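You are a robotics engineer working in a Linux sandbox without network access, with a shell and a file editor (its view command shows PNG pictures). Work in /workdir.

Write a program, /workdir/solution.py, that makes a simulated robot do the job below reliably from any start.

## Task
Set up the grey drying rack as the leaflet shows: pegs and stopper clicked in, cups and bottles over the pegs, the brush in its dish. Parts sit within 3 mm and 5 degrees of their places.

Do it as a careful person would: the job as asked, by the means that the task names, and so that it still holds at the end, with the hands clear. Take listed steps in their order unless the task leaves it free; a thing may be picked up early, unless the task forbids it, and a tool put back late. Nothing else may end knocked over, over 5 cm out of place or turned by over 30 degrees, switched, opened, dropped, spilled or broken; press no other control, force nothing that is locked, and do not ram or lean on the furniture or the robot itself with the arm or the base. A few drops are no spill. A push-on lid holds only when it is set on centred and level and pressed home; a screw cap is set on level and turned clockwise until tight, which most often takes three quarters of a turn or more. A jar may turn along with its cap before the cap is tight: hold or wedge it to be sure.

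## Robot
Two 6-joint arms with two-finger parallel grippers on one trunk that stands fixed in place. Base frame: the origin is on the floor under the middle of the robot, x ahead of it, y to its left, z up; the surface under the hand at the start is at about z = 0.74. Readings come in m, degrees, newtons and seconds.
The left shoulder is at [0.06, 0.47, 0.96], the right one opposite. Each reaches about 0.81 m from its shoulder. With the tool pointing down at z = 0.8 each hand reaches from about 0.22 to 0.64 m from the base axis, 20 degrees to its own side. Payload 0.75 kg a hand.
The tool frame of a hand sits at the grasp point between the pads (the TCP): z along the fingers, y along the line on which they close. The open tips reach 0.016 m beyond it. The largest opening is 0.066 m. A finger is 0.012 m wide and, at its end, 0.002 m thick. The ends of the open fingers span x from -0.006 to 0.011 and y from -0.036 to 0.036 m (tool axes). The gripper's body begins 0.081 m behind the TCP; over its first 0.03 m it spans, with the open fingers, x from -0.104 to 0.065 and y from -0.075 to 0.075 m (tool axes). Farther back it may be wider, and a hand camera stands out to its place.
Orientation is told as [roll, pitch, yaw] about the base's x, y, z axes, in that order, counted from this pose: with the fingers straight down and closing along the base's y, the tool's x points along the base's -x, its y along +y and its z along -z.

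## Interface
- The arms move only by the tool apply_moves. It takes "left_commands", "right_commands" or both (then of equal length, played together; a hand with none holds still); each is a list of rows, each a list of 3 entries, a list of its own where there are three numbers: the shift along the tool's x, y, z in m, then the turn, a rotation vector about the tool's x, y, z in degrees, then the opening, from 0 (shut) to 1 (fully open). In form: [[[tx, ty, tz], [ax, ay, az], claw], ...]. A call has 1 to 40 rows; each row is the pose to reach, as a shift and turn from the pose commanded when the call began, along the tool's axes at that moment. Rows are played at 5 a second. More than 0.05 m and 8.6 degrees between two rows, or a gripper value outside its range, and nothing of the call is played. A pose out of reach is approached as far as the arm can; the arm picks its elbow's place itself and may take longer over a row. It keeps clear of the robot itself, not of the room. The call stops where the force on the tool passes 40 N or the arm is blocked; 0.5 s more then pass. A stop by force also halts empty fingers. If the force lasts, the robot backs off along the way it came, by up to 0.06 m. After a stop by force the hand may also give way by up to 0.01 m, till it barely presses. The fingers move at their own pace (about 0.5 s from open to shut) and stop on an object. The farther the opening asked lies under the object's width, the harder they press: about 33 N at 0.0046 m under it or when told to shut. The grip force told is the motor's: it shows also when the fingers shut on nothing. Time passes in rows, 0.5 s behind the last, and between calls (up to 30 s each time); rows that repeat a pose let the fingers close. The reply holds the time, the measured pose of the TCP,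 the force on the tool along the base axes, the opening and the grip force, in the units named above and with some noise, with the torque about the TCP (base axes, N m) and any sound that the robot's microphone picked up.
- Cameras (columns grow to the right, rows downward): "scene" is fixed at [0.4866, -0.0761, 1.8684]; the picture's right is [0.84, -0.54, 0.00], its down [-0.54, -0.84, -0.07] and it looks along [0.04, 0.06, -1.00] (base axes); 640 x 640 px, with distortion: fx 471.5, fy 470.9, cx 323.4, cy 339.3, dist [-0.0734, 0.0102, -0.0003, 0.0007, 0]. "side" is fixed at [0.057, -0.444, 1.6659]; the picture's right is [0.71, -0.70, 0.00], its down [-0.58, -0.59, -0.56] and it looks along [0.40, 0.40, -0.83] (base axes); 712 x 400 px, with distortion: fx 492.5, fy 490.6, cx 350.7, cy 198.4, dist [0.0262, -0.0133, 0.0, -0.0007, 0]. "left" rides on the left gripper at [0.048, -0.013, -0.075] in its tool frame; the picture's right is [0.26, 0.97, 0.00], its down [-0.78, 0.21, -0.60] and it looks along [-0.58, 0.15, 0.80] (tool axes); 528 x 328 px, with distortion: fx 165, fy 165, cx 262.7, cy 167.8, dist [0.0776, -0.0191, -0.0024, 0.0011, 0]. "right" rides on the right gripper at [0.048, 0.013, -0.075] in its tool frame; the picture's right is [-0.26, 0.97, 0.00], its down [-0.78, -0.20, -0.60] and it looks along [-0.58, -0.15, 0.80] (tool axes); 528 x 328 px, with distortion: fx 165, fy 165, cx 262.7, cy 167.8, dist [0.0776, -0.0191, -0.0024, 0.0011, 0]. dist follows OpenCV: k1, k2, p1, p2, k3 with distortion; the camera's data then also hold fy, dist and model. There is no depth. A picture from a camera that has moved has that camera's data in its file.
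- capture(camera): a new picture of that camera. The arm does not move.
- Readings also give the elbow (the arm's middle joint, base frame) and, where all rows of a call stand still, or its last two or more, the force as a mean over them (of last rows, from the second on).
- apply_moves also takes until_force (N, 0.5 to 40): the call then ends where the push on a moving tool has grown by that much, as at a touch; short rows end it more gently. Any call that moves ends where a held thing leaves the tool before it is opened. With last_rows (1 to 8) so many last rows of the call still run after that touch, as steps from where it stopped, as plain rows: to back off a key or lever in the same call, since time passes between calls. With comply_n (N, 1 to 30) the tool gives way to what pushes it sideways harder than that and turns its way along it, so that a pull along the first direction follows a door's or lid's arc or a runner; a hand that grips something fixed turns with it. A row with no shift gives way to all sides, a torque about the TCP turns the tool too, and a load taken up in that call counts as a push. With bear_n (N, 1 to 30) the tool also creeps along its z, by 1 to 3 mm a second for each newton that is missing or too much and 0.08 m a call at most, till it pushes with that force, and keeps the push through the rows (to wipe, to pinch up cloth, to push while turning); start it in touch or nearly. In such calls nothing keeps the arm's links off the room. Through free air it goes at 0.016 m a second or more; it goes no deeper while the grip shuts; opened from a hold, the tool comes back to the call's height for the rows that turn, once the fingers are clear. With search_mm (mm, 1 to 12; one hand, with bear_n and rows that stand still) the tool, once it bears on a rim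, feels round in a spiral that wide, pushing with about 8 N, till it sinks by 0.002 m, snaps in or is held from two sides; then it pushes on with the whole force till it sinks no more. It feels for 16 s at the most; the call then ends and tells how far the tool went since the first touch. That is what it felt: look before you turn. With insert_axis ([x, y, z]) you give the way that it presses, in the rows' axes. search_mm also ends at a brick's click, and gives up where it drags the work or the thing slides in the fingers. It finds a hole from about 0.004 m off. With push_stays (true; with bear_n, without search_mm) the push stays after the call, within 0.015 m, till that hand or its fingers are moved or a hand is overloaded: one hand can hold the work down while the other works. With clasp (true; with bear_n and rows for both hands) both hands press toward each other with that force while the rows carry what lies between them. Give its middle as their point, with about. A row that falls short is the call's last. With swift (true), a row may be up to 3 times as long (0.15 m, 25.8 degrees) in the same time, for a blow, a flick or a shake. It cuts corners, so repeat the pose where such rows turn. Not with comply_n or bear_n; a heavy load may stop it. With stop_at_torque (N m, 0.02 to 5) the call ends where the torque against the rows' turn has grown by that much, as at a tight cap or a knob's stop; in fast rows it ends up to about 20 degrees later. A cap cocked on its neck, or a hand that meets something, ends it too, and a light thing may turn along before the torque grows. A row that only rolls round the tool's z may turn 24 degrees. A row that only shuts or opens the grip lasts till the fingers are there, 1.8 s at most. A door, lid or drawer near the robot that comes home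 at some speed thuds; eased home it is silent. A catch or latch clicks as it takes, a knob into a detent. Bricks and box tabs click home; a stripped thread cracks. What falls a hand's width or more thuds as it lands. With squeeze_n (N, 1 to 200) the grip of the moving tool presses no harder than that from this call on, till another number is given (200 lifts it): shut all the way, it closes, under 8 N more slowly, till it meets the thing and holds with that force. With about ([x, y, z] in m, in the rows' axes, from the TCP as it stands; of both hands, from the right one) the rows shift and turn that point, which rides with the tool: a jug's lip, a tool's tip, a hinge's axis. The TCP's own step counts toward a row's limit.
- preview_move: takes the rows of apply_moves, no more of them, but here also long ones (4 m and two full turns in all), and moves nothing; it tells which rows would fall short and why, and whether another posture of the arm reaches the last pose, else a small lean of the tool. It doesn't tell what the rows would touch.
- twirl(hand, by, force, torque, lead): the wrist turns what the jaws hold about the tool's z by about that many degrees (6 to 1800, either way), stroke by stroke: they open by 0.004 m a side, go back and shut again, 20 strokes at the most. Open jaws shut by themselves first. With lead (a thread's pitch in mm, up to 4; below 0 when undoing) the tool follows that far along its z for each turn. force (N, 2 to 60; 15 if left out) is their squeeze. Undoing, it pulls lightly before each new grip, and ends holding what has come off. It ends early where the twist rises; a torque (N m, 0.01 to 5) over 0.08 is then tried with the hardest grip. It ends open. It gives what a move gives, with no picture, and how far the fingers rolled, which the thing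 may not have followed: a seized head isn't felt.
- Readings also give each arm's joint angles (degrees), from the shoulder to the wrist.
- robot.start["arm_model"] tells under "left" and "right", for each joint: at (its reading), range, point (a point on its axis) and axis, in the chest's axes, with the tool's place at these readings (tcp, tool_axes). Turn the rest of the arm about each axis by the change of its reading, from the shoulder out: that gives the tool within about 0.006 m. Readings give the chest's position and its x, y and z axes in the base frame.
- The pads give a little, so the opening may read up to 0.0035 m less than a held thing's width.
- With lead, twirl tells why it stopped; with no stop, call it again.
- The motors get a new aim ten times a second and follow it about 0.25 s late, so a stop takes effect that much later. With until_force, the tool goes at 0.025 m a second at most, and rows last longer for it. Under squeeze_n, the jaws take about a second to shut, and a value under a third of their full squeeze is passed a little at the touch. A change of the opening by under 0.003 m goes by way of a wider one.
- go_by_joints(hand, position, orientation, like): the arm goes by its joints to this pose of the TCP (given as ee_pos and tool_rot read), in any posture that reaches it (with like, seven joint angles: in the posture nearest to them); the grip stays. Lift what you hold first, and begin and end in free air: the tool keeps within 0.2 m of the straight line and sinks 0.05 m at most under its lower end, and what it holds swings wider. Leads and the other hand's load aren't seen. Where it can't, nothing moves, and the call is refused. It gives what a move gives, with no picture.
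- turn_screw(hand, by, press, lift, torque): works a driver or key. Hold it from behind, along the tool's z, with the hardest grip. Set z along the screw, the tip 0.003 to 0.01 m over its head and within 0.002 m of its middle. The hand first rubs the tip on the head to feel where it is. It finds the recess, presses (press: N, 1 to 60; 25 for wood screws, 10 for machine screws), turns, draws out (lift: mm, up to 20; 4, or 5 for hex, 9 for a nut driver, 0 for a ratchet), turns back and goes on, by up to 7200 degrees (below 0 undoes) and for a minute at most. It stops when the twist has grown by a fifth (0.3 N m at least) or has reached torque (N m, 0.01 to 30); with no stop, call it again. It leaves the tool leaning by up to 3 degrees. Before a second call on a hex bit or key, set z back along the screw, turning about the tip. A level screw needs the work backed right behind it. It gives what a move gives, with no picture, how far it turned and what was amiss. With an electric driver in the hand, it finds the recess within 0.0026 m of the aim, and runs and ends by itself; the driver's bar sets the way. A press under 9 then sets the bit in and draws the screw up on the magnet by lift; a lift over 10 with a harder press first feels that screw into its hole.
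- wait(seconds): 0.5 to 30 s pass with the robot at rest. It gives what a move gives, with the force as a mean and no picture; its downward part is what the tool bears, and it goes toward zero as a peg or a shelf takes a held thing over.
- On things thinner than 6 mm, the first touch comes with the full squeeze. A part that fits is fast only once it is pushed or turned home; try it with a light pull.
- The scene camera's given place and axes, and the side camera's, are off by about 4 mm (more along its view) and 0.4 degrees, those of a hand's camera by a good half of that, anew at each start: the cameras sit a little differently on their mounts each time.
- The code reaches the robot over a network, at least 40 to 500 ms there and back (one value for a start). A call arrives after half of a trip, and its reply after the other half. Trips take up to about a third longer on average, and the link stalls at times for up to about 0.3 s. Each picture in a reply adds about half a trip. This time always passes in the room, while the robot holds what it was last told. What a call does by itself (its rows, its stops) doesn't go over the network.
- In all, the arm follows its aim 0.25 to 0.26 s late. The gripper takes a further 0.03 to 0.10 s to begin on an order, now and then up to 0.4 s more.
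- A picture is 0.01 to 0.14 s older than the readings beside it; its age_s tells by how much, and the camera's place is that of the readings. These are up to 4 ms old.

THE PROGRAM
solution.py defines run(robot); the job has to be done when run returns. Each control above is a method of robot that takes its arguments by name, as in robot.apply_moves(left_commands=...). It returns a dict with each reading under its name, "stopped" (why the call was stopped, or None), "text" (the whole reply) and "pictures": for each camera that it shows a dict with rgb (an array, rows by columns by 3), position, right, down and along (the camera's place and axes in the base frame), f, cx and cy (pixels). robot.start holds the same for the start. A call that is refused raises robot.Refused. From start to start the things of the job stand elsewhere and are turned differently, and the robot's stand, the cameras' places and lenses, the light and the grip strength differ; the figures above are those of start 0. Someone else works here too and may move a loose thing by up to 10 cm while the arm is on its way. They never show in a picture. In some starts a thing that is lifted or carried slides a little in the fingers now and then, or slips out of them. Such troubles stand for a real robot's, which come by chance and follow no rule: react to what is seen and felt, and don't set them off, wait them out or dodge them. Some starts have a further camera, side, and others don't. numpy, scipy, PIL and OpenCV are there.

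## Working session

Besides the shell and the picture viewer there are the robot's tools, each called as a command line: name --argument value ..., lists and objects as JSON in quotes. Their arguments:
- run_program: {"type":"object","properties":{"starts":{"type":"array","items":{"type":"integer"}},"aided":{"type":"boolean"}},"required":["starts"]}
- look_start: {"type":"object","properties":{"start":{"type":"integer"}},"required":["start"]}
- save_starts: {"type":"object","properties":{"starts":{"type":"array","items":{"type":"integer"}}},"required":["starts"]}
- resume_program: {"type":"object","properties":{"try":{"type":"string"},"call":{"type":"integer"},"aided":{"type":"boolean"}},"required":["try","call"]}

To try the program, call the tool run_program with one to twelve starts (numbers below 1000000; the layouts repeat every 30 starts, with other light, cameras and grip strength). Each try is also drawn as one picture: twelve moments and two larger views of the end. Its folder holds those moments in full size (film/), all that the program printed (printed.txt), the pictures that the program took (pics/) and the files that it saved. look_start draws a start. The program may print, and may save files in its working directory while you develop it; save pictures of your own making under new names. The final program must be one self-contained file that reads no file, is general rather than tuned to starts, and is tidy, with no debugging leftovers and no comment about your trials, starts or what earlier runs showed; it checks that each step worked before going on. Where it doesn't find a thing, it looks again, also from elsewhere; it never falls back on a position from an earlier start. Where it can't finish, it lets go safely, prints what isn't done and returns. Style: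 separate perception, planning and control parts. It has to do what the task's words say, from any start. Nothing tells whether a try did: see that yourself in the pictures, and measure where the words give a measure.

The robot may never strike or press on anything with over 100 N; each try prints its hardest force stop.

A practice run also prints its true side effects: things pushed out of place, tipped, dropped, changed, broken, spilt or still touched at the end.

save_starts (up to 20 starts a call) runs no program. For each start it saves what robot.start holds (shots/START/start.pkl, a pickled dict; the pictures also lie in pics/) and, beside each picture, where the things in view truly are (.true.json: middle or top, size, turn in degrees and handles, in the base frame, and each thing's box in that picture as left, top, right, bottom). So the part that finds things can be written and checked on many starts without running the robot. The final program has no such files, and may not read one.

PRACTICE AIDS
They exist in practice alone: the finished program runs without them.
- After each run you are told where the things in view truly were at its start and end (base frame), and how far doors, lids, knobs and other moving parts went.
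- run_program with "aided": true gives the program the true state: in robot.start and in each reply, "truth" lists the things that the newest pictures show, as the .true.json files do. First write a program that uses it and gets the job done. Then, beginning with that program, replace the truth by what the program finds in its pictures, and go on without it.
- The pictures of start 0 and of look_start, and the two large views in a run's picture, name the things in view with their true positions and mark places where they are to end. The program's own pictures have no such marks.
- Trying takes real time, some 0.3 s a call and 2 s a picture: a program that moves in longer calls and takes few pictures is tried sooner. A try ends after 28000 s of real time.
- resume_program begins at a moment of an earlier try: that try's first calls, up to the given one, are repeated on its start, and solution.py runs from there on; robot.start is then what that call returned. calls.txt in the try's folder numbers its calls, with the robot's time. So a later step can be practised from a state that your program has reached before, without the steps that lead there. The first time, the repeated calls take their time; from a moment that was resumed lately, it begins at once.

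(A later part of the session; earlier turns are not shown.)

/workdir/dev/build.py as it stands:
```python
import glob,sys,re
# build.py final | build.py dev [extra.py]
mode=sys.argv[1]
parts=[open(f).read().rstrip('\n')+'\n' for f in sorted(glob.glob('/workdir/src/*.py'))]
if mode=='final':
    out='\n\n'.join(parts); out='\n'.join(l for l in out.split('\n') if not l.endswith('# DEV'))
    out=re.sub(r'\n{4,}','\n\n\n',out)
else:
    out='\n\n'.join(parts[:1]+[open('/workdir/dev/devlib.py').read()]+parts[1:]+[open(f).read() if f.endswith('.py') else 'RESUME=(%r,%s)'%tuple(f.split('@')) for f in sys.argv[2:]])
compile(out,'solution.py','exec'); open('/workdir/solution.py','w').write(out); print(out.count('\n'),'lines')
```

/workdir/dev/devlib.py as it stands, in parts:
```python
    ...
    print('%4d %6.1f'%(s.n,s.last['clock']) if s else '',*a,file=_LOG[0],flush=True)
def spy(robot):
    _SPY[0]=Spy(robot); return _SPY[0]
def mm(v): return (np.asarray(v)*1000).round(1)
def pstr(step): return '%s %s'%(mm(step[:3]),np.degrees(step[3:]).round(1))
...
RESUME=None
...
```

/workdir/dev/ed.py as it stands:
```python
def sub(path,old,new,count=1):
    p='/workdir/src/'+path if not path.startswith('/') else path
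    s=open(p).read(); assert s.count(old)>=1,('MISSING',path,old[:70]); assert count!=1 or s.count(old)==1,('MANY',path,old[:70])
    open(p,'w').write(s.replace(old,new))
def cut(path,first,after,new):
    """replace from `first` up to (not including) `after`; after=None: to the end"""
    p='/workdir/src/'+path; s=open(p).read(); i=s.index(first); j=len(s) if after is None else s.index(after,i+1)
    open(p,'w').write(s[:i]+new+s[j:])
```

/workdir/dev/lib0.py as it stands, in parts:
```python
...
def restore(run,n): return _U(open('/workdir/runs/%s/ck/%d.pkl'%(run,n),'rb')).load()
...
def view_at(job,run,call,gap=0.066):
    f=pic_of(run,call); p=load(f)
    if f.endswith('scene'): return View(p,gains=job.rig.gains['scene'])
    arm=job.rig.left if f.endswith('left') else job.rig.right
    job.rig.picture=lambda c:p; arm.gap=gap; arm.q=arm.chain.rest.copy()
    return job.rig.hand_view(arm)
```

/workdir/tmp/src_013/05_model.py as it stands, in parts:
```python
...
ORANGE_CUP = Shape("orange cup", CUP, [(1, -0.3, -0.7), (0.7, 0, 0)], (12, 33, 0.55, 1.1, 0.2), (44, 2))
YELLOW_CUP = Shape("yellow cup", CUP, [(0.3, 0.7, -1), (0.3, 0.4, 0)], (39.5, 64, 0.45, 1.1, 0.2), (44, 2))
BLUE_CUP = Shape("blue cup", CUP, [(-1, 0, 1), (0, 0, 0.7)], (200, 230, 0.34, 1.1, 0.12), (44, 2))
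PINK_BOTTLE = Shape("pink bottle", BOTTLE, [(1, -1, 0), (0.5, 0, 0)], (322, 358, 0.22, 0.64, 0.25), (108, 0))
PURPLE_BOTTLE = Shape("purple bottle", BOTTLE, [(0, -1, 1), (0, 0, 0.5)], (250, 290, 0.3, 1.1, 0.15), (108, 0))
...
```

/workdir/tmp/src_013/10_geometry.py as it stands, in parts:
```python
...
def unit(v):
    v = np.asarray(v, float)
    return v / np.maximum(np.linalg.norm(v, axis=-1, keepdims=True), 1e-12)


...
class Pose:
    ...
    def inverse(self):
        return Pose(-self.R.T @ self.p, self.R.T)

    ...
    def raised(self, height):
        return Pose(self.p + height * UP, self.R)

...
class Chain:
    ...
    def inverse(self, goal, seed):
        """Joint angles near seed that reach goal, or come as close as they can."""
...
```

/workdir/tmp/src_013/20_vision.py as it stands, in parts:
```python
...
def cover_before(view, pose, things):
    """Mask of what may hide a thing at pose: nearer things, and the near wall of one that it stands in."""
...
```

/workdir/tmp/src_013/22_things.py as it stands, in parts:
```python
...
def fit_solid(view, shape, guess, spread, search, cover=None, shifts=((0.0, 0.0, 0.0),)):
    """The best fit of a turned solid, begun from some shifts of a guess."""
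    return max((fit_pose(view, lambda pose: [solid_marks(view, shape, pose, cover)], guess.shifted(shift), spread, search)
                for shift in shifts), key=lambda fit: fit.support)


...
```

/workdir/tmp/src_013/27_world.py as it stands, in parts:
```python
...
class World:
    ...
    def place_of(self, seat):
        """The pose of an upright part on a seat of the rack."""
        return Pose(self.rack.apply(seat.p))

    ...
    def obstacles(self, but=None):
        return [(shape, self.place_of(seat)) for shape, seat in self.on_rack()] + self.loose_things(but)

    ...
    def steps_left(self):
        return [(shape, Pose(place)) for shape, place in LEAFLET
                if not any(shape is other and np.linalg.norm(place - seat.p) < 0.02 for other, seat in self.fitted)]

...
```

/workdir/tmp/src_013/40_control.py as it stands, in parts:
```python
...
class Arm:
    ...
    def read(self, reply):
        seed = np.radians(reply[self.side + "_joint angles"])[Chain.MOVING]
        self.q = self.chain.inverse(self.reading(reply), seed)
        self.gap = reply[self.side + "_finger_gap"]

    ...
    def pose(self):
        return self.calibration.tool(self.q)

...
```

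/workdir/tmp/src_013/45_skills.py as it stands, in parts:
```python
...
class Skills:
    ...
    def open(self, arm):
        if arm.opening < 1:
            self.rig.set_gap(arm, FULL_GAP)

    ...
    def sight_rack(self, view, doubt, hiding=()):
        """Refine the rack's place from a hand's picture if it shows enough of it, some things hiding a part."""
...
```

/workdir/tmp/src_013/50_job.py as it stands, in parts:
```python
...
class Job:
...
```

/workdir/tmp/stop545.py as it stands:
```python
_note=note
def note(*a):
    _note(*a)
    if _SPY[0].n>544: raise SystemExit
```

resume_program --try "013_start21" --call 530

```text
start 21: the program crashed; ended at 960 s after 0 calls; force stops 0; side effects: none; picture: runs/014_start21/film.png
truly, at the start (base frame, m): grey drying rack middle [0.568, 0.01, 0.753], turned -93.0 degrees; yellow espresso cup middle [0.425, -0.334, 0.772], turned -93.0 degrees; blue espresso cup middle [0.42, -0.417, 0.772], turned -93.0 degrees; orange espresso cup middle [0.43, -0.251, 0.772], turned -93.0 degrees; orange espresso cup middle [0.515, -0.256, 0.772], turned -93.0 degrees; yellow espresso cup middle [0.511, -0.339, 0.772], turned -93.0 degrees; blue espresso cup middle [0.506, -0.422, 0.772], turned -93.0 degrees; pink drinking bottle middle [0.629, -0.406, 0.814], turned -93.0 degrees; purple drinking bottle middle [0.636, -0.286, 0.814], turned -93.0 degrees; white brush dish middle [0.597, 0.255, 0.756], turned -90.0 degrees; round pot brush middle [0.591, 0.4, 0.777], turned -90.0 degrees; short white peg middle [0.441, 0.407, 0.766], turned -90.0 degrees; short white peg middle [0.441, 0.329, 0.766], turned -90.0 degrees; short white peg middle [0.442, 0.251, 0.766], turned -90.0 degrees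; short white peg middle [0.513, 0.407, 0.766], turned -90.0 degrees; short white peg middle [0.513, 0.329, 0.766], turned -90.0 degrees
truly, at the end (base frame, m): grey drying rack middle [0.383, 0.003, 0.753], turned -86.0 degrees; yellow espresso cup middle [0.372, 0.122, 0.782], turned -81.0 degrees; blue espresso cup middle [0.378, 0.04, 0.782], turned -43.0 degrees; orange espresso cup middle [0.384, -0.041, 0.782], turned -71.0 degrees; orange espresso cup middle [0.29, 0.116, 0.782], turned -80.0 degrees; yellow espresso cup middle [0.296, 0.035, 0.782], turned -74.0 degrees; blue espresso cup middle [0.301, -0.047, 0.782], turned -39.0 degrees; pink drinking bottle middle [0.629, -0.406, 0.814], turned -93.0 degrees; purple drinking bottle middle [0.636, -0.286, 0.814], turned -93.0 degrees; white brush dish middle [0.466, -0.107, 0.766], turned -168.0 degrees; round pot brush middle [0.466, -0.106, 0.791], turned -176.0 degrees; short white peg middle [0.384, -0.04, 0.776], turned -138.0 degrees; short white peg middle [0.303, -0.046, 0.776], turned -134.0 degrees; short white peg middle [0.379, 0.041, 0.776], turned -111.0 degrees; short white peg middle [0.297, 0.036, 0.777], turned -142.0 degrees; short white peg middle [0.373, 0.123, 0.776], turned -120.0 degrees
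Traceback (most recent call last):
  File "solution.py", line 2281, in run
    job = Job(robot)
  File "solution.py", line 2037, in __init__
    self.rig, self.world = Rig(robot), World()
                           ~~~^^^^^^^
  File "solution.py", line 1484, in __init__
    self.left, self.right = self.arms = [Arm(robot.start, side) for side in ("left", "right")]
                                         ~~~^^^^^^^^^^^^^^^^^^^
  File "solution.py", line 1409, in __init__
    mount = self.reading(start).inverse() @ stated_pose(start["pictures"][side])
                                                        ~~~~~~~~~~~~~~~~~^^^^^^
KeyError: 'left'
```

```bash
cd /workdir; python - <<'E'
exec(open('dev/ed.py').read())
sub('/workdir/dev/devlib.py',"def spy(robot):\n","def spy(robot):\n    if RESUME: Job.__init__=lambda s,r: None\n")
E
python dev/build.py dev 013_start21@530 tmp/stop545.py
```

```text
2297 lines
```

resume_program --try "013_start21" --call 530

```text
start 21: the program ran to its end; ended at 992 s after 15 calls; force stops 0; side effects: dry bottle pink is still touched; dry bottle pink does not stay where it was left; picture: runs/015_start21/film.png
truly, at the start (base frame, m): grey drying rack middle [0.568, 0.01, 0.753], turned -93.0 degrees; yellow espresso cup middle [0.425, -0.334, 0.772], turned -93.0 degrees; blue espresso cup middle [0.42, -0.417, 0.772], turned -93.0 degrees; orange espresso cup middle [0.43, -0.251, 0.772], turned -93.0 degrees; orange espresso cup middle [0.515, -0.256, 0.772], turned -93.0 degrees; yellow espresso cup middle [0.511, -0.339, 0.772], turned -93.0 degrees; blue espresso cup middle [0.506, -0.422, 0.772], turned -93.0 degrees; pink drinking bottle middle [0.629, -0.406, 0.814], turned -93.0 degrees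; purple drinking bottle middle [0.636, -0.286, 0.814], turned -93.0 degrees; white brush dish middle [0.597, 0.255, 0.756], turned -90.0 degrees; round pot brush middle [0.591, 0.4, 0.777], turned -90.0 degrees; short white peg middle [0.441, 0.407, 0.766], turned -90.0 degrees; short white peg middle [0.441, 0.329, 0.766], turned -90.0 degrees; short white peg middle [0.442, 0.251, 0.766], turned -90.0 degrees; short white peg middle [0.513, 0.407, 0.766], turned -90.0 degrees; short white peg middle [0.513, 0.329, 0.766], turned -90.0 degrees
truly, at the end (base frame, m): grey drying rack middle [0.383, 0.003, 0.753], turned -86.0 degrees; yellow espresso cup middle [0.372, 0.122, 0.782], turned -81.0 degrees; blue espresso cup middle [0.378, 0.04, 0.782], turned -43.0 degrees; orange espresso cup middle [0.384, -0.041, 0.782], turned -71.0 degrees; orange espresso cup middle [0.29, 0.116, 0.782], turned -80.0 degrees; yellow espresso cup middle [0.296, 0.035, 0.782], turned -74.0 degrees; blue espresso cup middle [0.301, -0.047, 0.782], turned -39.0 degrees; pink drinking bottle middle [0.455, 0.123, 0.833], turned -13.0 degrees; purple drinking bottle middle [0.636, -0.286, 0.814], turned -93.0 degrees; white brush dish middle [0.466, -0.107, 0.766], turned -168.0 degrees; round pot brush middle [0.466, -0.106, 0.791], turned -176.0 degrees; tall green peg middle [0.464, 0.024, 0.801], turned -116.0 degrees; tall green peg middle [0.457, 0.124, 0.801], turned -119.0 degrees; red drain stopper middle [0.332, -0.123, 0.767], turned -144.0 degrees; brown peg tray middle [0.551, 0.33, 0.746], turned -90.0 degrees; drying rack leaflet middle [0.826, -0.002, 0.873], turned -92.0 degrees
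```

```bash
cd /workdir; cat runs/015_start21/joints.txt | cut -c1-200; cat runs/015_start21/log.txt | cut -c1-200
```

```text
532 apply_moves [14.1, -32.2, 0.0, 133.8, 1.9, 75.9, 11.8] [20.2, 22.6, 0.0, 104.5, -70.5, 35.3, 103.3] [0.5822, -0.3943, 0.9038]
534 apply_moves [14.1, -32.2, 0.0, 133.8, 1.9, 75.9, 11.8] [20.8, 24.6, 0.0, 103.8, -70.8, 36.4, 103.8] [0.5818, -0.3917, 0.8909]
535 apply_moves [14.1, -32.2, 0.0, 133.8, 1.9, 75.9, 11.8] [20.9, 23.4, 0.0, 103.9, -71.3, 36.2, 104.6] [0.5838, -0.3899, 0.9028]
536 apply_moves [14.1, -32.2, 0.0, 133.8, 1.9, 75.9, 11.8] [20.9, 23.3, 0.0, 104.1, -70.7, 36.1, 103.7] [0.5823, -0.3895, 0.9009]
537 apply_moves [14.1, -32.2, 0.0, 133.8, 1.9, 75.9, 11.8] [15.9, 34.4, 0.0, 94.8, -74.4, 32.0, 104.8] [0.6308, -0.413, 0.8553]
539 apply_moves [14.1, -32.2, 0.0, 133.8, 1.9, 75.9, 11.8] [15.8, 35.0, 0.0, 94.4, -75.3, 31.5, 105.3] [0.6335, -0.4129, 0.853]
540 apply_moves [14.1, -32.2, 0.0, 133.8, 1.9, 75.9, 11.8] [15.8, 35.0, 0.0, 94.4, -75.5, 31.5, 105.6] [0.634, -0.4129, 0.8533]
541 apply_moves [14.1, -32.2, 0.0, 133.8, 1.9, 75.9, 11.8] [15.8, 32.6, 0.0, 94.2, -71.3, 32.3, 100.7] [0.6328, -0.4135, 0.8723]
542 apply_moves [14.1, -32.2, 0.0, 133.8, 1.9, 75.9, 11.8] [55.8, 47.8, 0.0, 43.1, 1.5, 39.5, 2.5] [0.4591, 0.1225, 0.9832]
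544 apply_moves [14.1, -32.2, 0.0, 133.8, 1.9, 75.9, 11.8] [55.6, 53.6, 0.0, 52.8, 2.4, 25.0, 1.9] [0.4603, 0.1222, 0.8739]
 530  959.9 CHECKPOINT 530 step 17
 531  959.9 PLAN pink bottle [ 633.4 -410.   744. ] right 50 -24 56 cost 3.8
 533  965.4 take pink bottle [-1.8  3.9 -2.7] [-0.  0. -0.] 1.00 143
 538  974.7 take pink bottle [-0.   0.5 -0.4] [-0.  0. -0.] 0.90 154
 539  976.5 at grasp [-0.   0.  -0.2] [0.1 0.1 0.3]
 540  978.0 gap 54.3 expected 56.7 [0.5 0.  0.1] [ 0.  -0.1  0.2]
 543  987.3 held [ 1.1 -0.1  0.3] [ 0.1 -0.5 -0. ] 0.96 135 gap 54.3
 543  987.3 rack out of sight
 545  991.7 held [ 0.2 -0.1 -0. ] [-0.1 -0.2  0. ] 0.90 128 gap 54.3
```

```bash
cd /workdir; cat > solution.py <<'E'
def run(robot):
    s = robot.start
    print(s['text'])
    print(robot.wait(seconds=0.5)['text'])
E
```

```text
(no output)
```

resume_program --try "013_start21" --call 542

```text
start 21: the program ran to its end; ended at 985 s after 1 calls; force stops 0; side effects: dry bottle pink is still touched; picture: runs/016_start21/film.png
truly, at the start (base frame, m): grey drying rack middle [0.568, 0.01, 0.753], turned -93.0 degrees; yellow espresso cup middle [0.425, -0.334, 0.772], turned -93.0 degrees; blue espresso cup middle [0.42, -0.417, 0.772], turned -93.0 degrees; orange espresso cup middle [0.43, -0.251, 0.772], turned -93.0 degrees; orange espresso cup middle [0.515, -0.256, 0.772], turned -93.0 degrees; yellow espresso cup middle [0.511, -0.339, 0.772], turned -93.0 degrees; blue espresso cup middle [0.506, -0.422, 0.772], turned -93.0 degrees; pink drinking bottle middle [0.629, -0.406, 0.814], turned -93.0 degrees; purple drinking bottle middle [0.636, -0.286, 0.814], turned -93.0 degrees; white brush dish middle [0.597, 0.255, 0.756], turned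 -90.0 degrees; round pot brush middle [0.591, 0.4, 0.777], turned -90.0 degrees; short white peg middle [0.441, 0.407, 0.766], turned -90.0 degrees; short white peg middle [0.441, 0.329, 0.766], turned -90.0 degrees; short white peg middle [0.442, 0.251, 0.766], turned -90.0 degrees; short white peg middle [0.513, 0.407, 0.766], turned -90.0 degrees; short white peg middle [0.513, 0.329, 0.766], turned -90.0 degrees
truly, at the end (base frame, m): grey drying rack middle [0.383, 0.003, 0.753], turned -86.0 degrees; yellow espresso cup middle [0.372, 0.122, 0.782], turned -81.0 degrees; blue espresso cup middle [0.378, 0.04, 0.782], turned -43.0 degrees; orange espresso cup middle [0.384, -0.041, 0.782], turned -71.0 degrees; orange espresso cup middle [0.29, 0.116, 0.782], turned -80.0 degrees; yellow espresso cup middle [0.296, 0.035, 0.782], turned -74.0 degrees; blue espresso cup middle [0.301, -0.047, 0.782], turned -39.0 degrees; pink drinking bottle middle [0.557, -0.384, 0.855], turned -71.0 degrees; purple drinking bottle middle [0.636, -0.286, 0.814], turned -93.0 degrees; white brush dish middle [0.466, -0.107, 0.766], turned -168.0 degrees; round pot brush middle [0.466, -0.106, 0.791], turned -176.0 degrees; tall green peg middle [0.464, 0.024, 0.801], turned -116.0 degrees; tall green peg middle [0.457, 0.124, 0.801], turned -119.0 degrees; red drain stopper middle [0.332, -0.123, 0.767], turned -144.0 degrees; black ware tray middle [0.533, -0.34, 0.746], turned -93.0 degrees; black post middle [0.53, -0.755, 0.768], turned -90.0 degrees
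clock: 983.0
left_ee_pos: [0.2459, 0.4167, 0.9857]
left_tool_rot: [-2.3, -2.1, -1.8]
left_wrist_force: [0.8, 0.4, -0.2]
left_ft_torque: [-0.02, -0.03, -0.01]
left_finger_gap: 0.0661
left_grip_force: 0.0
left_joint angles: [14.1, -32.2, 0.0, 133.8, 1.9, 75.9, 11.8]
left_elbow: [-0.046, 0.4969, 1.2458]
right_ee_pos: [0.563, -0.3942, 0.8975]
right_tool_rot: [20.9, -52.7, -22.0]
right_wrist_force: [10.5, 3.4, -7.4]
right_ft_torque: [-0.03, -0.32, -0.19]
right_finger_gap: 0.0547
right_grip_force: 32.8
right_joint angles: [10.9, 16.4, 0.0, 120.9, -154.3, 13.9, 174.2]
right_elbow: [0.1989, -0.443, 1.2311]
right hand out of reach, approached as far as the arm can: row 8 (row 8: joint 6 at its end (1 is at the shoulder); short by 0.007 m and 3.0 degrees)
right joints allow a turn about the tool's z of: [0.0, -350.0]
chest position: [-0.0001, -0.0, 0.9602]
chest axes: [[1.0, 0.0, 0.0], [0.0, 1.0, 0.0], [0.0, 0.0, 1.0]]
clock: 984.4
left_ee_pos: [0.2459, 0.4167, 0.9857]
left_tool_rot: [-2.3, -2.1, -1.8]
left_wrist_force: [0.5, -0.5, 0.1]
left_mean force: [-0.45, 0.26, 0.06]
left_ft_torque: [0.01, -0.02, 0.02]
left_finger_gap: 0.0661
left_grip_force: 0.0
left_joint angles: [14.1, -32.2, 0.0, 133.8, 1.9, 75.9, 11.8]
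left_elbow: [-0.046, 0.4969, 1.2458]
right_ee_pos: [0.5627, -0.3941, 0.8975]
right_tool_rot: [20.6, -52.7, -21.6]
right_wrist_force: [9.7, 3.1, -8.2]
right_mean force: [10.46, 3.48, -7.47]
right_ft_torque: [0.01, -0.27, -0.18]
right_finger_gap: 0.0547
right_grip_force: 33.1
right_joint angles: [10.9, 16.3, 0.0, 121.0, -154.5, 13.8, 174.2]
right_elbow: [0.1989, -0.443, 1.2311]
chest position: [-0.0001, -0.0, 0.9602]
chest axes: [[1.0, 0.0, 0.0], [0.0, 1.0, 0.0], [0.0, 0.0, 1.0]]
```

```bash
cd /workdir; ls runs | tr '\n' ' '; grep -hE "TRUTH (assembled|checked)" runs/01[123]_*/log.txt | cut -c1-330 | head -30; grep -E "RESULT|TRUTH|CHECKPOINT" runs/013_start16/log.txt | tail -42 | cut -c1-120
```

```text
003_start0 004_start0 004_start1 004_start2 005_start1 006_start2 006_start8 007_start0 008_start0 009_start0 010_start0 011_start0 011_start3 011_start4 011_start5 011_start6 011_start7 012_start0 012_start10 012_start11 012_start12 012_start13 012_start3 012_start6 012_start9 013_start14 013_start15 013_start16 013_start17 013_start18 013_start19 013_start20 013_start21 013_start22 013_start23 013_start24 013_start25 014_start21 015_start21 016_start21  725 1384.9 TRUTH assembled rack [388.9   4. ] 4.9 | yel[ 0.2 -1.3] blu[0.3 0.4] ora[0.3 0.1] ora[1.  0.6] yel[-1.   0.5] blu[-0.  -0.9] pin[0.2 0.5] pur[0.7 0.1] whi[ 1.5 -0.7] rou[1.6 0.3]
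 816 1559.1 TRUTH checked rack [388.9   4. ] 4.9 | yel[ 0.2 -1.3] blu[0.3 0.4] ora[0.3 0.1] ora[1.  0.6] yel[-1.   0.5] blu[-0.  -0.9] pin[0.2 0.5] pur[0.7 0.1] whi[1.6 0.3] rou[ 0.4 -1.7]
 558 1047.6 TRUTH assembled rack [397.9   8.7] 4.4 | yel[-0.8  1. ] blu[-0.1 -0.3] ora[-0.3 -0.5] ora[-0.1 -0.8] yel[-0.3 -0.1] blu[-0.6 -1.3] pin[-0.  -0.5] pur[-0.6  0.3] whi[1.5 0.3] rou[ 1.5 -0.7]
 596 1133.9 TRUTH checked rack [397.9   8.7] 4.4 | yel[-0.8  1. ] blu[-0.1 -0.3] ora[-0.3 -0.5] ora[-0.1 -0.8] yel[-0.3 -0.1] blu[-0.6 -1.3] pin[-0.  -0.5] pur[-0.6  0.3] whi[1.5 0.3] rou[-0.4  0.5]
 583  864.5 TRUTH assembled rack [387.1   1.2] 4.5 | yel[ 0.3 -0.6] blu[0.9 0.1] ora[ 0.2 -2.1] ora[-0.1 -2.1] yel[-0.4 -0.3] blu[ 1.1 -0.7] pin[ 0.1 -1.2] pur[ 0.3 -0.5] whi[2.1 0.6] rou[ 3.  -0.5]
 622  943.3 TRUTH checked rack [387.1   1.2] 4.5 | yel[ 0.3 -0.6] blu[0.9 0.1] ora[ 0.2 -2.1] ora[-0.1 -2.1] yel[-0.4 -0.3] blu[ 1.1 -0.7] pin[ 0.1 -1.2] pur[ 0.3 -0.5] whi[2.1 0.6] rou[-1.1 -1.2]
 586  922.4 TRUTH assembled rack [398.6   4.7] 4.2 | yel[ 0.1 -0.2] blu[-0.8 -0.3] ora[ 0.1 -1.6] ora[-0.1 -0.2] yel[-1.   0.6] blu[-0.  -0.7] pin[ 2.  -0.4] pur[ 0.7 -0.6] whi[ 0.3 -0.3] rou[ 0.3 -0.3]
 628 1008.4 TRUTH checked rack [398.6   4.7] 4.2 | yel[ 0.1 -0.2] blu[-0.8 -0.3] ora[ 0.1 -1.6] ora[-0.1 -0.2] yel[-1.   0.6] blu[-0.  -0.7] pin[ 1.  -0.4] pur[ 0.7 -0.6] whi[ 0.3 -0.3] rou[ 0.3 -0.3]
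 566  945.0 TRUTH assembled rack [382.8   4.4] 4.7 | yel[ 1.  -0.8] blu[ 0.3 -0.1] ora[ 0.4 -1.3] ora[-1.3 -0.9] yel[-1.  -0.2] blu[ 0.2 -0.6] pin[ 0.9 -0.8] pur[-0.4 -1. ] whi[0.9 0.1] rou[2. 1.]
 626 1060.5 TRUTH checked rack [382.8   4.4] 4.7 | yel[-0.8  1.3] blu[ 0.3 -0.1] ora[ 0.4 -1.3] ora[-1.3 -0.9] yel[-1.  -0.2] blu[ 0.2 -0.6] pin[ 0.9 -0.8] pur[-0.4 -1. ] whi[0.9 0.1] rou[2. 1.]
 661 1017.5 TRUTH assembled rack [391.6   7.3] 3.9 | yel[0.6 0.2] blu[-1.1 -0.9] ora[-0.6 -0.1] ora[-0.7 -1.1] yel[-0.2 -0.4] blu[-0.7  1.5] pin[-0.6 -1.5] pur[-0.3  1.2] whi[0.7 0.4] rou[-1.4 -0.5]
 686 1084.4 TRUTH checked rack [391.6   7.3] 3.9 | yel[0.6 0.2] blu[-1.1 -0.9] ora[-0.6 -0.1] ora[-0.7 -1.1] yel[-0.2 -0.4] blu[-0.7  1.5] pin[-0.6 -1.5] pur[-0.3  1.2] whi[0.7 0.4] rou[-1.4 -0.5]
 897 1511.7 TRUTH assembled rack [387.1   2.7] 3.2 | yel[-1.4 -0.3] blu[-0.  -1.5] ora[-0.6 -1.6] ora[0.5 0.2] yel[-0.1 -0.9] blu[-0.7 -1. ] pin[0.6 0.9] pur[-0.2 -1.2] whi[ 1.6 -0.1] rou[ 1.6 -0.1]
 922 1580.5 TRUTH checked rack [387.1   2.7] 3.2 | yel[-1.4 -0.3] blu[-0.  -1.5] ora[-0.6 -1.6] ora[0.5 0.2] yel[-0.1 -0.9] blu[-0.7 -1. ] pin[0.6 0.9] pur[-0.2 -1.2] whi[ 1.6 -0.1] rou[ 1.6 -0.1]
 587 1044.3 TRUTH assembled rack [386.4   4. ] 4.5 | yel[-0.  -1.4] blu[-1.5 -0.5] ora[-1.  -0.8] ora[-0.2 -0.8] yel[-0.7 -0.1] blu[-1.2 -0.3] pin[-1.   0.1] pur[-1.1 -1.3] whi[0.8 0.8] rou[2.8 0.6]
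 625 1126.4 TRUTH checked rack [386.6   4. ] 4.7 | yel[-0.  -1.4] blu[-1.6 -0.5] ora[-1.3 -0.8] ora[-0.2 -0.7] yel[-0.8  0.1] blu[-1.5 -0.1] pin[-1.  -0.2] pur[-1.3 -1.5] whi[0.3 0.5] rou[ 0.2 -0.5]
 601 1049.2 TRUTH assembled rack [382.8   6.7] 3.8 | yel[ 0.1 -1.2] blu[-0.3 -0.4] ora[-0.8 -0.5] ora[-2.1 -1.6] yel[-0.5 -0.9] blu[-1.  -1.1] pin[ 0.9 -1.9] pur[-0.7 -1. ] whi[-0.3  0.2] rou[ 1.7 -1. ]
 626 1120.7 TRUTH checked rack [382.8   6.7] 3.8 | yel[ 0.1 -1.2] blu[-0.3 -0.4] ora[-0.8 -0.5] ora[-2.1 -1.6] yel[-0.5 -0.9] blu[-1.  -1.1] pin[ 0.9 -1.9] pur[-0.7 -1. ] whi[-0.3  0.2] rou[ 1.7 -1. ]
 691 1045.7 TRUTH assembled rack [390.9   8.1] 3.9 | yel[ 0.1 -0.6] blu[-0.3  1.2] ora[0.1 0. ] ora[-1.1 -1. ] yel[-1.5 -0.2] blu[-1.   0.6] pin[ 0.  -0.3] pur[0.3 0.5] whi[0.6 0.6] rou[-0.6 -1.3]
 716 1110.2 TRUTH checked rack [390.9   8.1] 3.9 | yel[ 0.1 -0.6] blu[-0.3  1.2] ora[0.1 0. ] ora[-1.1 -1. ] yel[-1.5 -0.2] blu[-1.   0.6] pin[ 0.  -0.3] pur[0.3 0.5] whi[0.6 0.6] rou[-0.6 -1.3]
 618 1004.3 TRUTH assembled rack [396.6   8.1] 4.2 | yel[-0.8 -0.5] blu[ 0.1 -0.8] ora[-0.8  0. ] ora[-2.1 -1.4] yel[-1.1 -0.7] blu[-1.1 -0.9] pin[1.1 0.1] pur[-0.3 -1. ] whi[0.2 1.1] rou[1.1 0. ]
 642 1063.9 TRUTH checked rack [396.6   8.1] 4.2 | yel[-0.8 -0.5] blu[ 0.1 -0.8] ora[-0.8  0. ] ora[-2.1 -1.4] yel[-1.1 -0.7] blu[-1.1 -0.9] pin[1.1 0.1] pur[-0.3 -1. ] whi[0.2 1.1] rou[1.1 0. ]
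 660 1064.4 TRUTH assembled rack [384.    0.8] 3.7 | yel[-0.3 -0.4] blu[-0.6 -0.5] ora[ 1.1 -0.8] ora[-0.5 -1.1] yel[-0.7 -0.2] blu[-0.1 -1.4] pin[0.7 1.2] pur[ 0.1 -1. ] whi[-0.3 -0.8] rou[0.8 0.1]
 685 1130.5 TRUTH checked rack [384.    0.8] 3.7 | yel[-0.3 -0.4] blu[-0.6 -0.5] ora[ 1.1 -0.8] ora[-0.5 -1.1] yel[-0.7 -0.2] blu[-0.1 -1.4] pin[0.7 1.2] pur[ 0.1 -1. ] whi[-0.3 -0.8] rou[0.8 0.1]
 687 1075.8 TRUTH assembled rack [384.3  -1. ] 3.4 | yel[-1.3 -1.5] blu[-0.2 -1.8] ora[0.  0.1] ora[-0.4 -0.7] yel[-0.3 -0.8] blu[-1.2 -0.9] pin[-1.4 -0.6] pur[-0.3 -0.8] whi[-0.1 -0.6] rou[ 0.9 -0.7]
 712 1140.1 TRUTH checked rack [384.3  -1. ] 3.4 | yel[-1.3 -1.5] blu[-0.2 -1.8] ora[0.  0.1] ora[-0.4 -0.7] yel[-0.3 -0.8] blu[-1.2 -0.9] pin[-1.4 -0.6] pur[-0.3 -0.8] whi[-0.1 -0.6] rou[ 0.9 -0.7]
 396  686.9 RESULT dish [-0.   0.3  0. ] lean 0.1
 396  686.9 CHECKPOINT 396 step 10
 414  718.0 RESULT yellow cup [ 0.6 -1.1 -0.3] lean 0.1
 414  718.0 CHECKPOINT 414 step 11
 432  751.1 RESULT blue cup [-0.4 -0.3 -0.4] lean 0.1
 432  751.1 CHECKPOINT 432 step 12
 448  777.7 RESULT orange cup [-0.7 -0.5 -0.4] lean 0.1
 448  777.7 CHECKPOINT 448 step 13
 466  808.6 RESULT orange cup [-1.  -1.  -0.2] lean 0.0
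 466  808.6 CHECKPOINT 466 step 14
 484  841.5 RESULT yellow cup [-0.2 -0.6 -0.2] lean 0.1
 484  841.5 CHECKPOINT 484 step 15
 508  881.7 RESULT blue cup [ 0.1 -0.9 -0.2] lean 0.0
 508  881.7 CHECKPOINT 508 step 16
 530  916.1 RESULT brush [ 0.9 -0.8 -0. ] lean 0.0
 530  916.1 CHECKPOINT 530 step 17
 552  964.8 RESULT pink bottle [-0.8 -1.7 -0.1] lean 0.0
 567  986.1 RESULT pink bottle [ 1.  -1.5 -0.2] lean 0.0
 567  986.1 CHECKPOINT 567 step 18
 586 1024.6 RESULT purple bottle [-1.4 -1.3 -0.2] lean 0.0
 599 1043.4 RESULT purple bottle [-0.  -0.8 -0.1] lean 0.0
 601 1049.2 TRUTH assembled rack [382.8   6.7] 3.8 | yel[ 0.1 -1.2] blu[-0.3 -0.4] ora[-0.8 -0.5] ora[-2.1 -1.6] yel[-0.
 601 1049.2 CHECKPOINT 601 step 18
 603 1054.0 RESULT yellow cup [ 1.1 -1.8 -0.3] lean 0.1
 603 1054.0 CHECKPOINT 603 step 18
 606 1065.3 RESULT blue cup [ 0.3 -0.5 -0.3] lean 0.0
 606 1065.3 CHECKPOINT 606 step 18
 608 1069.0 RESULT orange cup [ 0.1 -0.5 -0.4] lean 0.0
 608 1069.0 CHECKPOINT 608 step 18
 611 1078.4 RESULT orange cup [-0.7 -2.  -0.4] lean 0.0
 611 1078.4 CHECKPOINT 611 step 18
 614 1088.4 RESULT yellow cup [ 0.6 -0.5 -0.2] lean 0.1
 614 1088.4 CHECKPOINT 614 step 18
 616 1091.5 RESULT blue cup [ 0.4 -0.9 -0.2] lean 0.1
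 616 1091.5 CHECKPOINT 616 step 18
 618 1095.2 RESULT brush [ 1.6 -0.9 -0. ] lean 0.0
 618 1095.2 CHECKPOINT 618 step 18
 621 1104.5 RESULT pink bottle [ 1.7 -1.6 -0. ] lean 0.0
 621 1104.5 CHECKPOINT 621 step 18
 624 1114.8 RESULT purple bottle [ 0.3 -0.7 -0.2] lean 0.0
 624 1114.8 CHECKPOINT 624 checked
 626 1120.7 TRUTH checked rack [382.8   6.7] 3.8 | yel[ 0.1 -1.2] blu[-0.3 -0.4] ora[-0.8 -0.5] ora[-2.1 -1.6] yel[-0.5 
```

```bash
cd /workdir; cat > tmp/bias.py <<'E'
import re,glob,numpy as np,sys
np.set_printoptions(precision=2,suppress=True,linewidth=200)
num=lambda s:[float(x) for x in s.split()]
T=[];P=[];C=[];F=[]
for f in sorted(glob.glob('/workdir/runs/%s_*/log.txt'%(sys.argv[1] if len(sys.argv)>1 else '01[23]'))):
    L=open(f).read().split('\n')
    ia=[i for i,l in enumerate(L) if 'TRUTH assembled' in l]
    if not ia: continue
    t=[num(x) for x in re.findall(r'[a-z]{3}\[([^\]]*)\]',L[ia[0]].split('|')[1])]
    if len(t)!=10: continue
    t=np.array(t)[[0,1,2,3,4,5,9,6,7]]
    last={};first={};step=None
    for l in L[:ia[0]]:
        m=re.search(r'CHECKPOINT \d+ step (\d+)',l)
        if m: step=int(m.group(1))
        m=re.search(r'RESULT [a-z ]+\[([^\]]*)\]',l)
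        if m: last[step]=num(m.group(1))[:2]; first.setdefault(step,last[step])
    c=[];new=True
    for l in L[ia[0]:]:
        if 'CHECKPOINT' in l: new=True
        m=re.search(r'RESULT [a-z ]+\[([^\]]*)\]',l)
        if m and new: c.append(num(m.group(1))[:2]); new=False
    if len(c)!=9 or any(k not in last for k in range(10,19)): continue
    T.append(t);P.append([last[k] for k in range(10,19)]);C.append(c);F.append([first[k] for k in range(10,19)])
T,P,C,F=map(np.array,(T,P,C,F)); print(len(T))
for n,A in (('truth',T),('first placed',F),('placed',P),('truth-placed',T-P),('truth-check',T-C)):
    print(n); print(' mean x',A[...,0].mean(0),'\n mean y',A[...,1].mean(0),'\n sd x  ',A[...,0].std(0),'\n sd y  ',A[...,1].std(0))
E
python tmp/bias.py
```

```text
13
truth
 mean x [-0.17 -0.25 -0.15 -0.55 -0.68 -0.48  1.18  0.27 -0.14] 
 mean y [-0.58 -0.42 -0.7  -0.84 -0.28 -0.59 -0.24 -0.34 -0.48] 
 sd x   [0.69 0.61 0.58 0.87 0.4  0.66 1.18 0.88 0.52] 
 sd y   [0.67 0.74 0.72 0.69 0.46 0.77 0.62 0.87 0.74]
first placed
 mean x [ 0.35 -0.24  0.04 -0.49 -0.73  0.14  0.68 -0.11 -0.12] 
 mean y [-0.06 -0.13 -0.36 -0.46  0.06 -0.19  0.07 -0.53 -0.12] 
 sd x   [0.7  0.56 0.88 0.59 0.52 0.5  0.81 0.76 0.61] 
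 sd y   [0.93 0.63 0.71 0.63 0.56 0.76 0.92 1.28 0.9 ]
placed
 mean x [ 0.16 -0.24 -0.23 -0.25 -0.61  0.05  0.42  0.21  0.02] 
 mean y [-0.22 -0.08 -0.35 -0.37  0.17 -0.25 -0.3  -0.29 -0.18] 
 sd x   [0.54 0.56 0.48 0.66 0.35 0.48 0.92 0.76 0.47] 
 sd y   [0.69 0.55 0.54 0.52 0.52 0.62 0.51 0.72 0.71]
truth-placed
 mean x [-0.33 -0.02  0.08 -0.31 -0.07 -0.53  0.75  0.06 -0.15] 
 mean y [-0.36 -0.34 -0.35 -0.47 -0.45 -0.35  0.06 -0.05 -0.31] 
 sd x   [0.29 0.32 0.3  0.48 0.28 0.29 0.38 0.27 0.3 ] 
 sd y   [0.34 0.4  0.28 0.38 0.28 0.35 0.37 0.22 0.4 ]
truth-check
 mean x [-0.86 -0.61 -0.68 -0.78 -0.84 -0.57 -0.05 -0.51 -0.47] 
 mean y [ 0.28 -0.17 -0.33  0.36 -0.47 -0.35  0.13 -0.06 -0.31] 
 sd x   [0.39 0.41 0.29 0.29 0.35 0.33 0.41 0.18 0.31] 
 sd y   [0.27 0.38 0.29 0.36 0.26 0.34 0.41 0.23 0.39]
```

```bash
cd /workdir; cat > tmp/bias2.py <<'E'
exec(open('/workdir/dev/lib0.py').read())
import re,sys
note=lambda *a:None
num=lambda s:[float(x) for x in s.split()]
cases=[]
for f in sorted(glob.glob('/workdir/runs/013_*/log.txt')):
    run=f.split('/')[-2]; L=open(f).read().split('\n')
    ia=[i for i,l in enumerate(L) if 'TRUTH assembled' in l]
    if not ia: continue
    t=np.array([num(x) for x in re.findall(r'[a-z]{3}\[([^\]]*)\]',L[ia[0]].split('|')[1])])[[0,1,2,3,4,5,9,6,7]]
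    k=0;ck=None
    for l in L[ia[0]:]:
        m=re.search(r'CHECKPOINT (\d+) step',l)
        if m: ck=int(m.group(1))
        if ' inspect ' in l and ck: cases.append((run,ck,int(l.split()[0]),k,t[k])); k+=1; ck=None
base={s:s.profile.copy() for s in (ORANGE_CUP,YELLOW_CUP,BLUE_CUP,PINK_BOTTLE,PURPLE_BOTTLE)}
for dr,dh in eval(sys.argv[1]):
    for s,p in base.items(): s.profile=p+[dr/1000,0]; s.profile[1:,1]+=dh/1000
    E={}
    for run,ck,call,k,t in cases:
        job=restore(run,ck); w=job.world; thing=w.loose[-1]; shape=thing.shape; seat0=w.steps_left()[0][1]
        view=view_at(job,run,call); seat=w.rack.inverse()@thing.pose
        job.skills.sight_rack(view,0.003,[(shape,thing.pose.raised(0.003))]); place=w.place_of(seat)
        fit=fit_solid(view,shape,place,[0.003,0.003,0.0003]+[1e-4]*3,6,cover_before(view,place,w.obstacles(thing)))
        e=t-((w.rack.inverse()@fit.pose).p-seat0.p)[:2]*1000; d=unit((place.p-view.pose.p)[:2]@w.rack.R[:2,:2])
        E.setdefault(k,[]).append([*e,e@d,e@[-d[1],d[0]],fit.support])
    print(dr,dh); print(np.array([np.mean(E[k],0) for k in sorted(E)]).T)
E
python tmp/bias2.py "[(0,0),(-0.2,0),(0,0.4),(0,-0.4)]"
```

```text
0 0
[[-0.8  -0.58 -0.77 -0.89 -0.97 -0.77 -0.03 -0.51 -0.46]
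 [ 0.26 -0.38 -0.18  0.3  -0.43 -0.34  0.01 -0.06 -0.29]
 [-0.83 -0.69 -0.77 -0.78 -0.93 -0.77 -0.02 -0.37 -0.43]
 [-0.15 -0.04  0.16 -0.51  0.5   0.33  0.02 -0.36 -0.11]
 [ 0.97  0.87  0.97  0.96  0.86  0.89  0.88  0.98  0.97]]
-0.2 0
[[-0.43 -0.31 -0.6  -0.74 -0.72 -0.59  0.21 -0.05 -0.22]
 [ 0.11 -0.33 -0.07  0.12 -0.21 -0.23  0.02 -0.31 -0.2 ]
 [-0.43 -0.43 -0.57 -0.55 -0.61 -0.57  0.19  0.14 -0.09]
 [-0.1  -0.13  0.19 -0.51  0.44  0.28 -0.08 -0.28 -0.08]
 [ 0.99  0.89  0.98  0.97  0.91  0.93  0.88  0.98  0.97]]
0 0.4
[[-1.01 -0.79 -0.81 -0.94 -1.18 -0.83 -0.04 -0.52 -0.5 ]
 [ 0.25 -0.34 -0.19  0.31 -0.43 -0.4   0.03 -0.14 -0.29]
 [-1.   -0.85 -0.81 -0.82 -1.06 -0.86 -0.02 -0.32 -0.42]
 [-0.27  0.11  0.18 -0.54  0.67  0.34  0.04 -0.43 -0.13]
 [ 0.97  0.86  0.97  0.96  0.88  0.77  0.88  0.99  0.97]]
0 -0.4
[[-0.55 -0.38 -0.66 -0.85 -0.8  -0.76  0.1  -0.51 -0.48]
 [ 0.28 -0.41 -0.16  0.29 -0.41 -0.33  0.02  0.02 -0.28]
 [-0.61 -0.53 -0.66 -0.75 -0.81 -0.75  0.1  -0.42 -0.48]
 [-0.01 -0.17  0.14 -0.49  0.38  0.34 -0.03 -0.3  -0.1 ]
 [ 0.97  0.87  0.97  0.96  0.86  0.91  0.88  0.98  0.97]]
```

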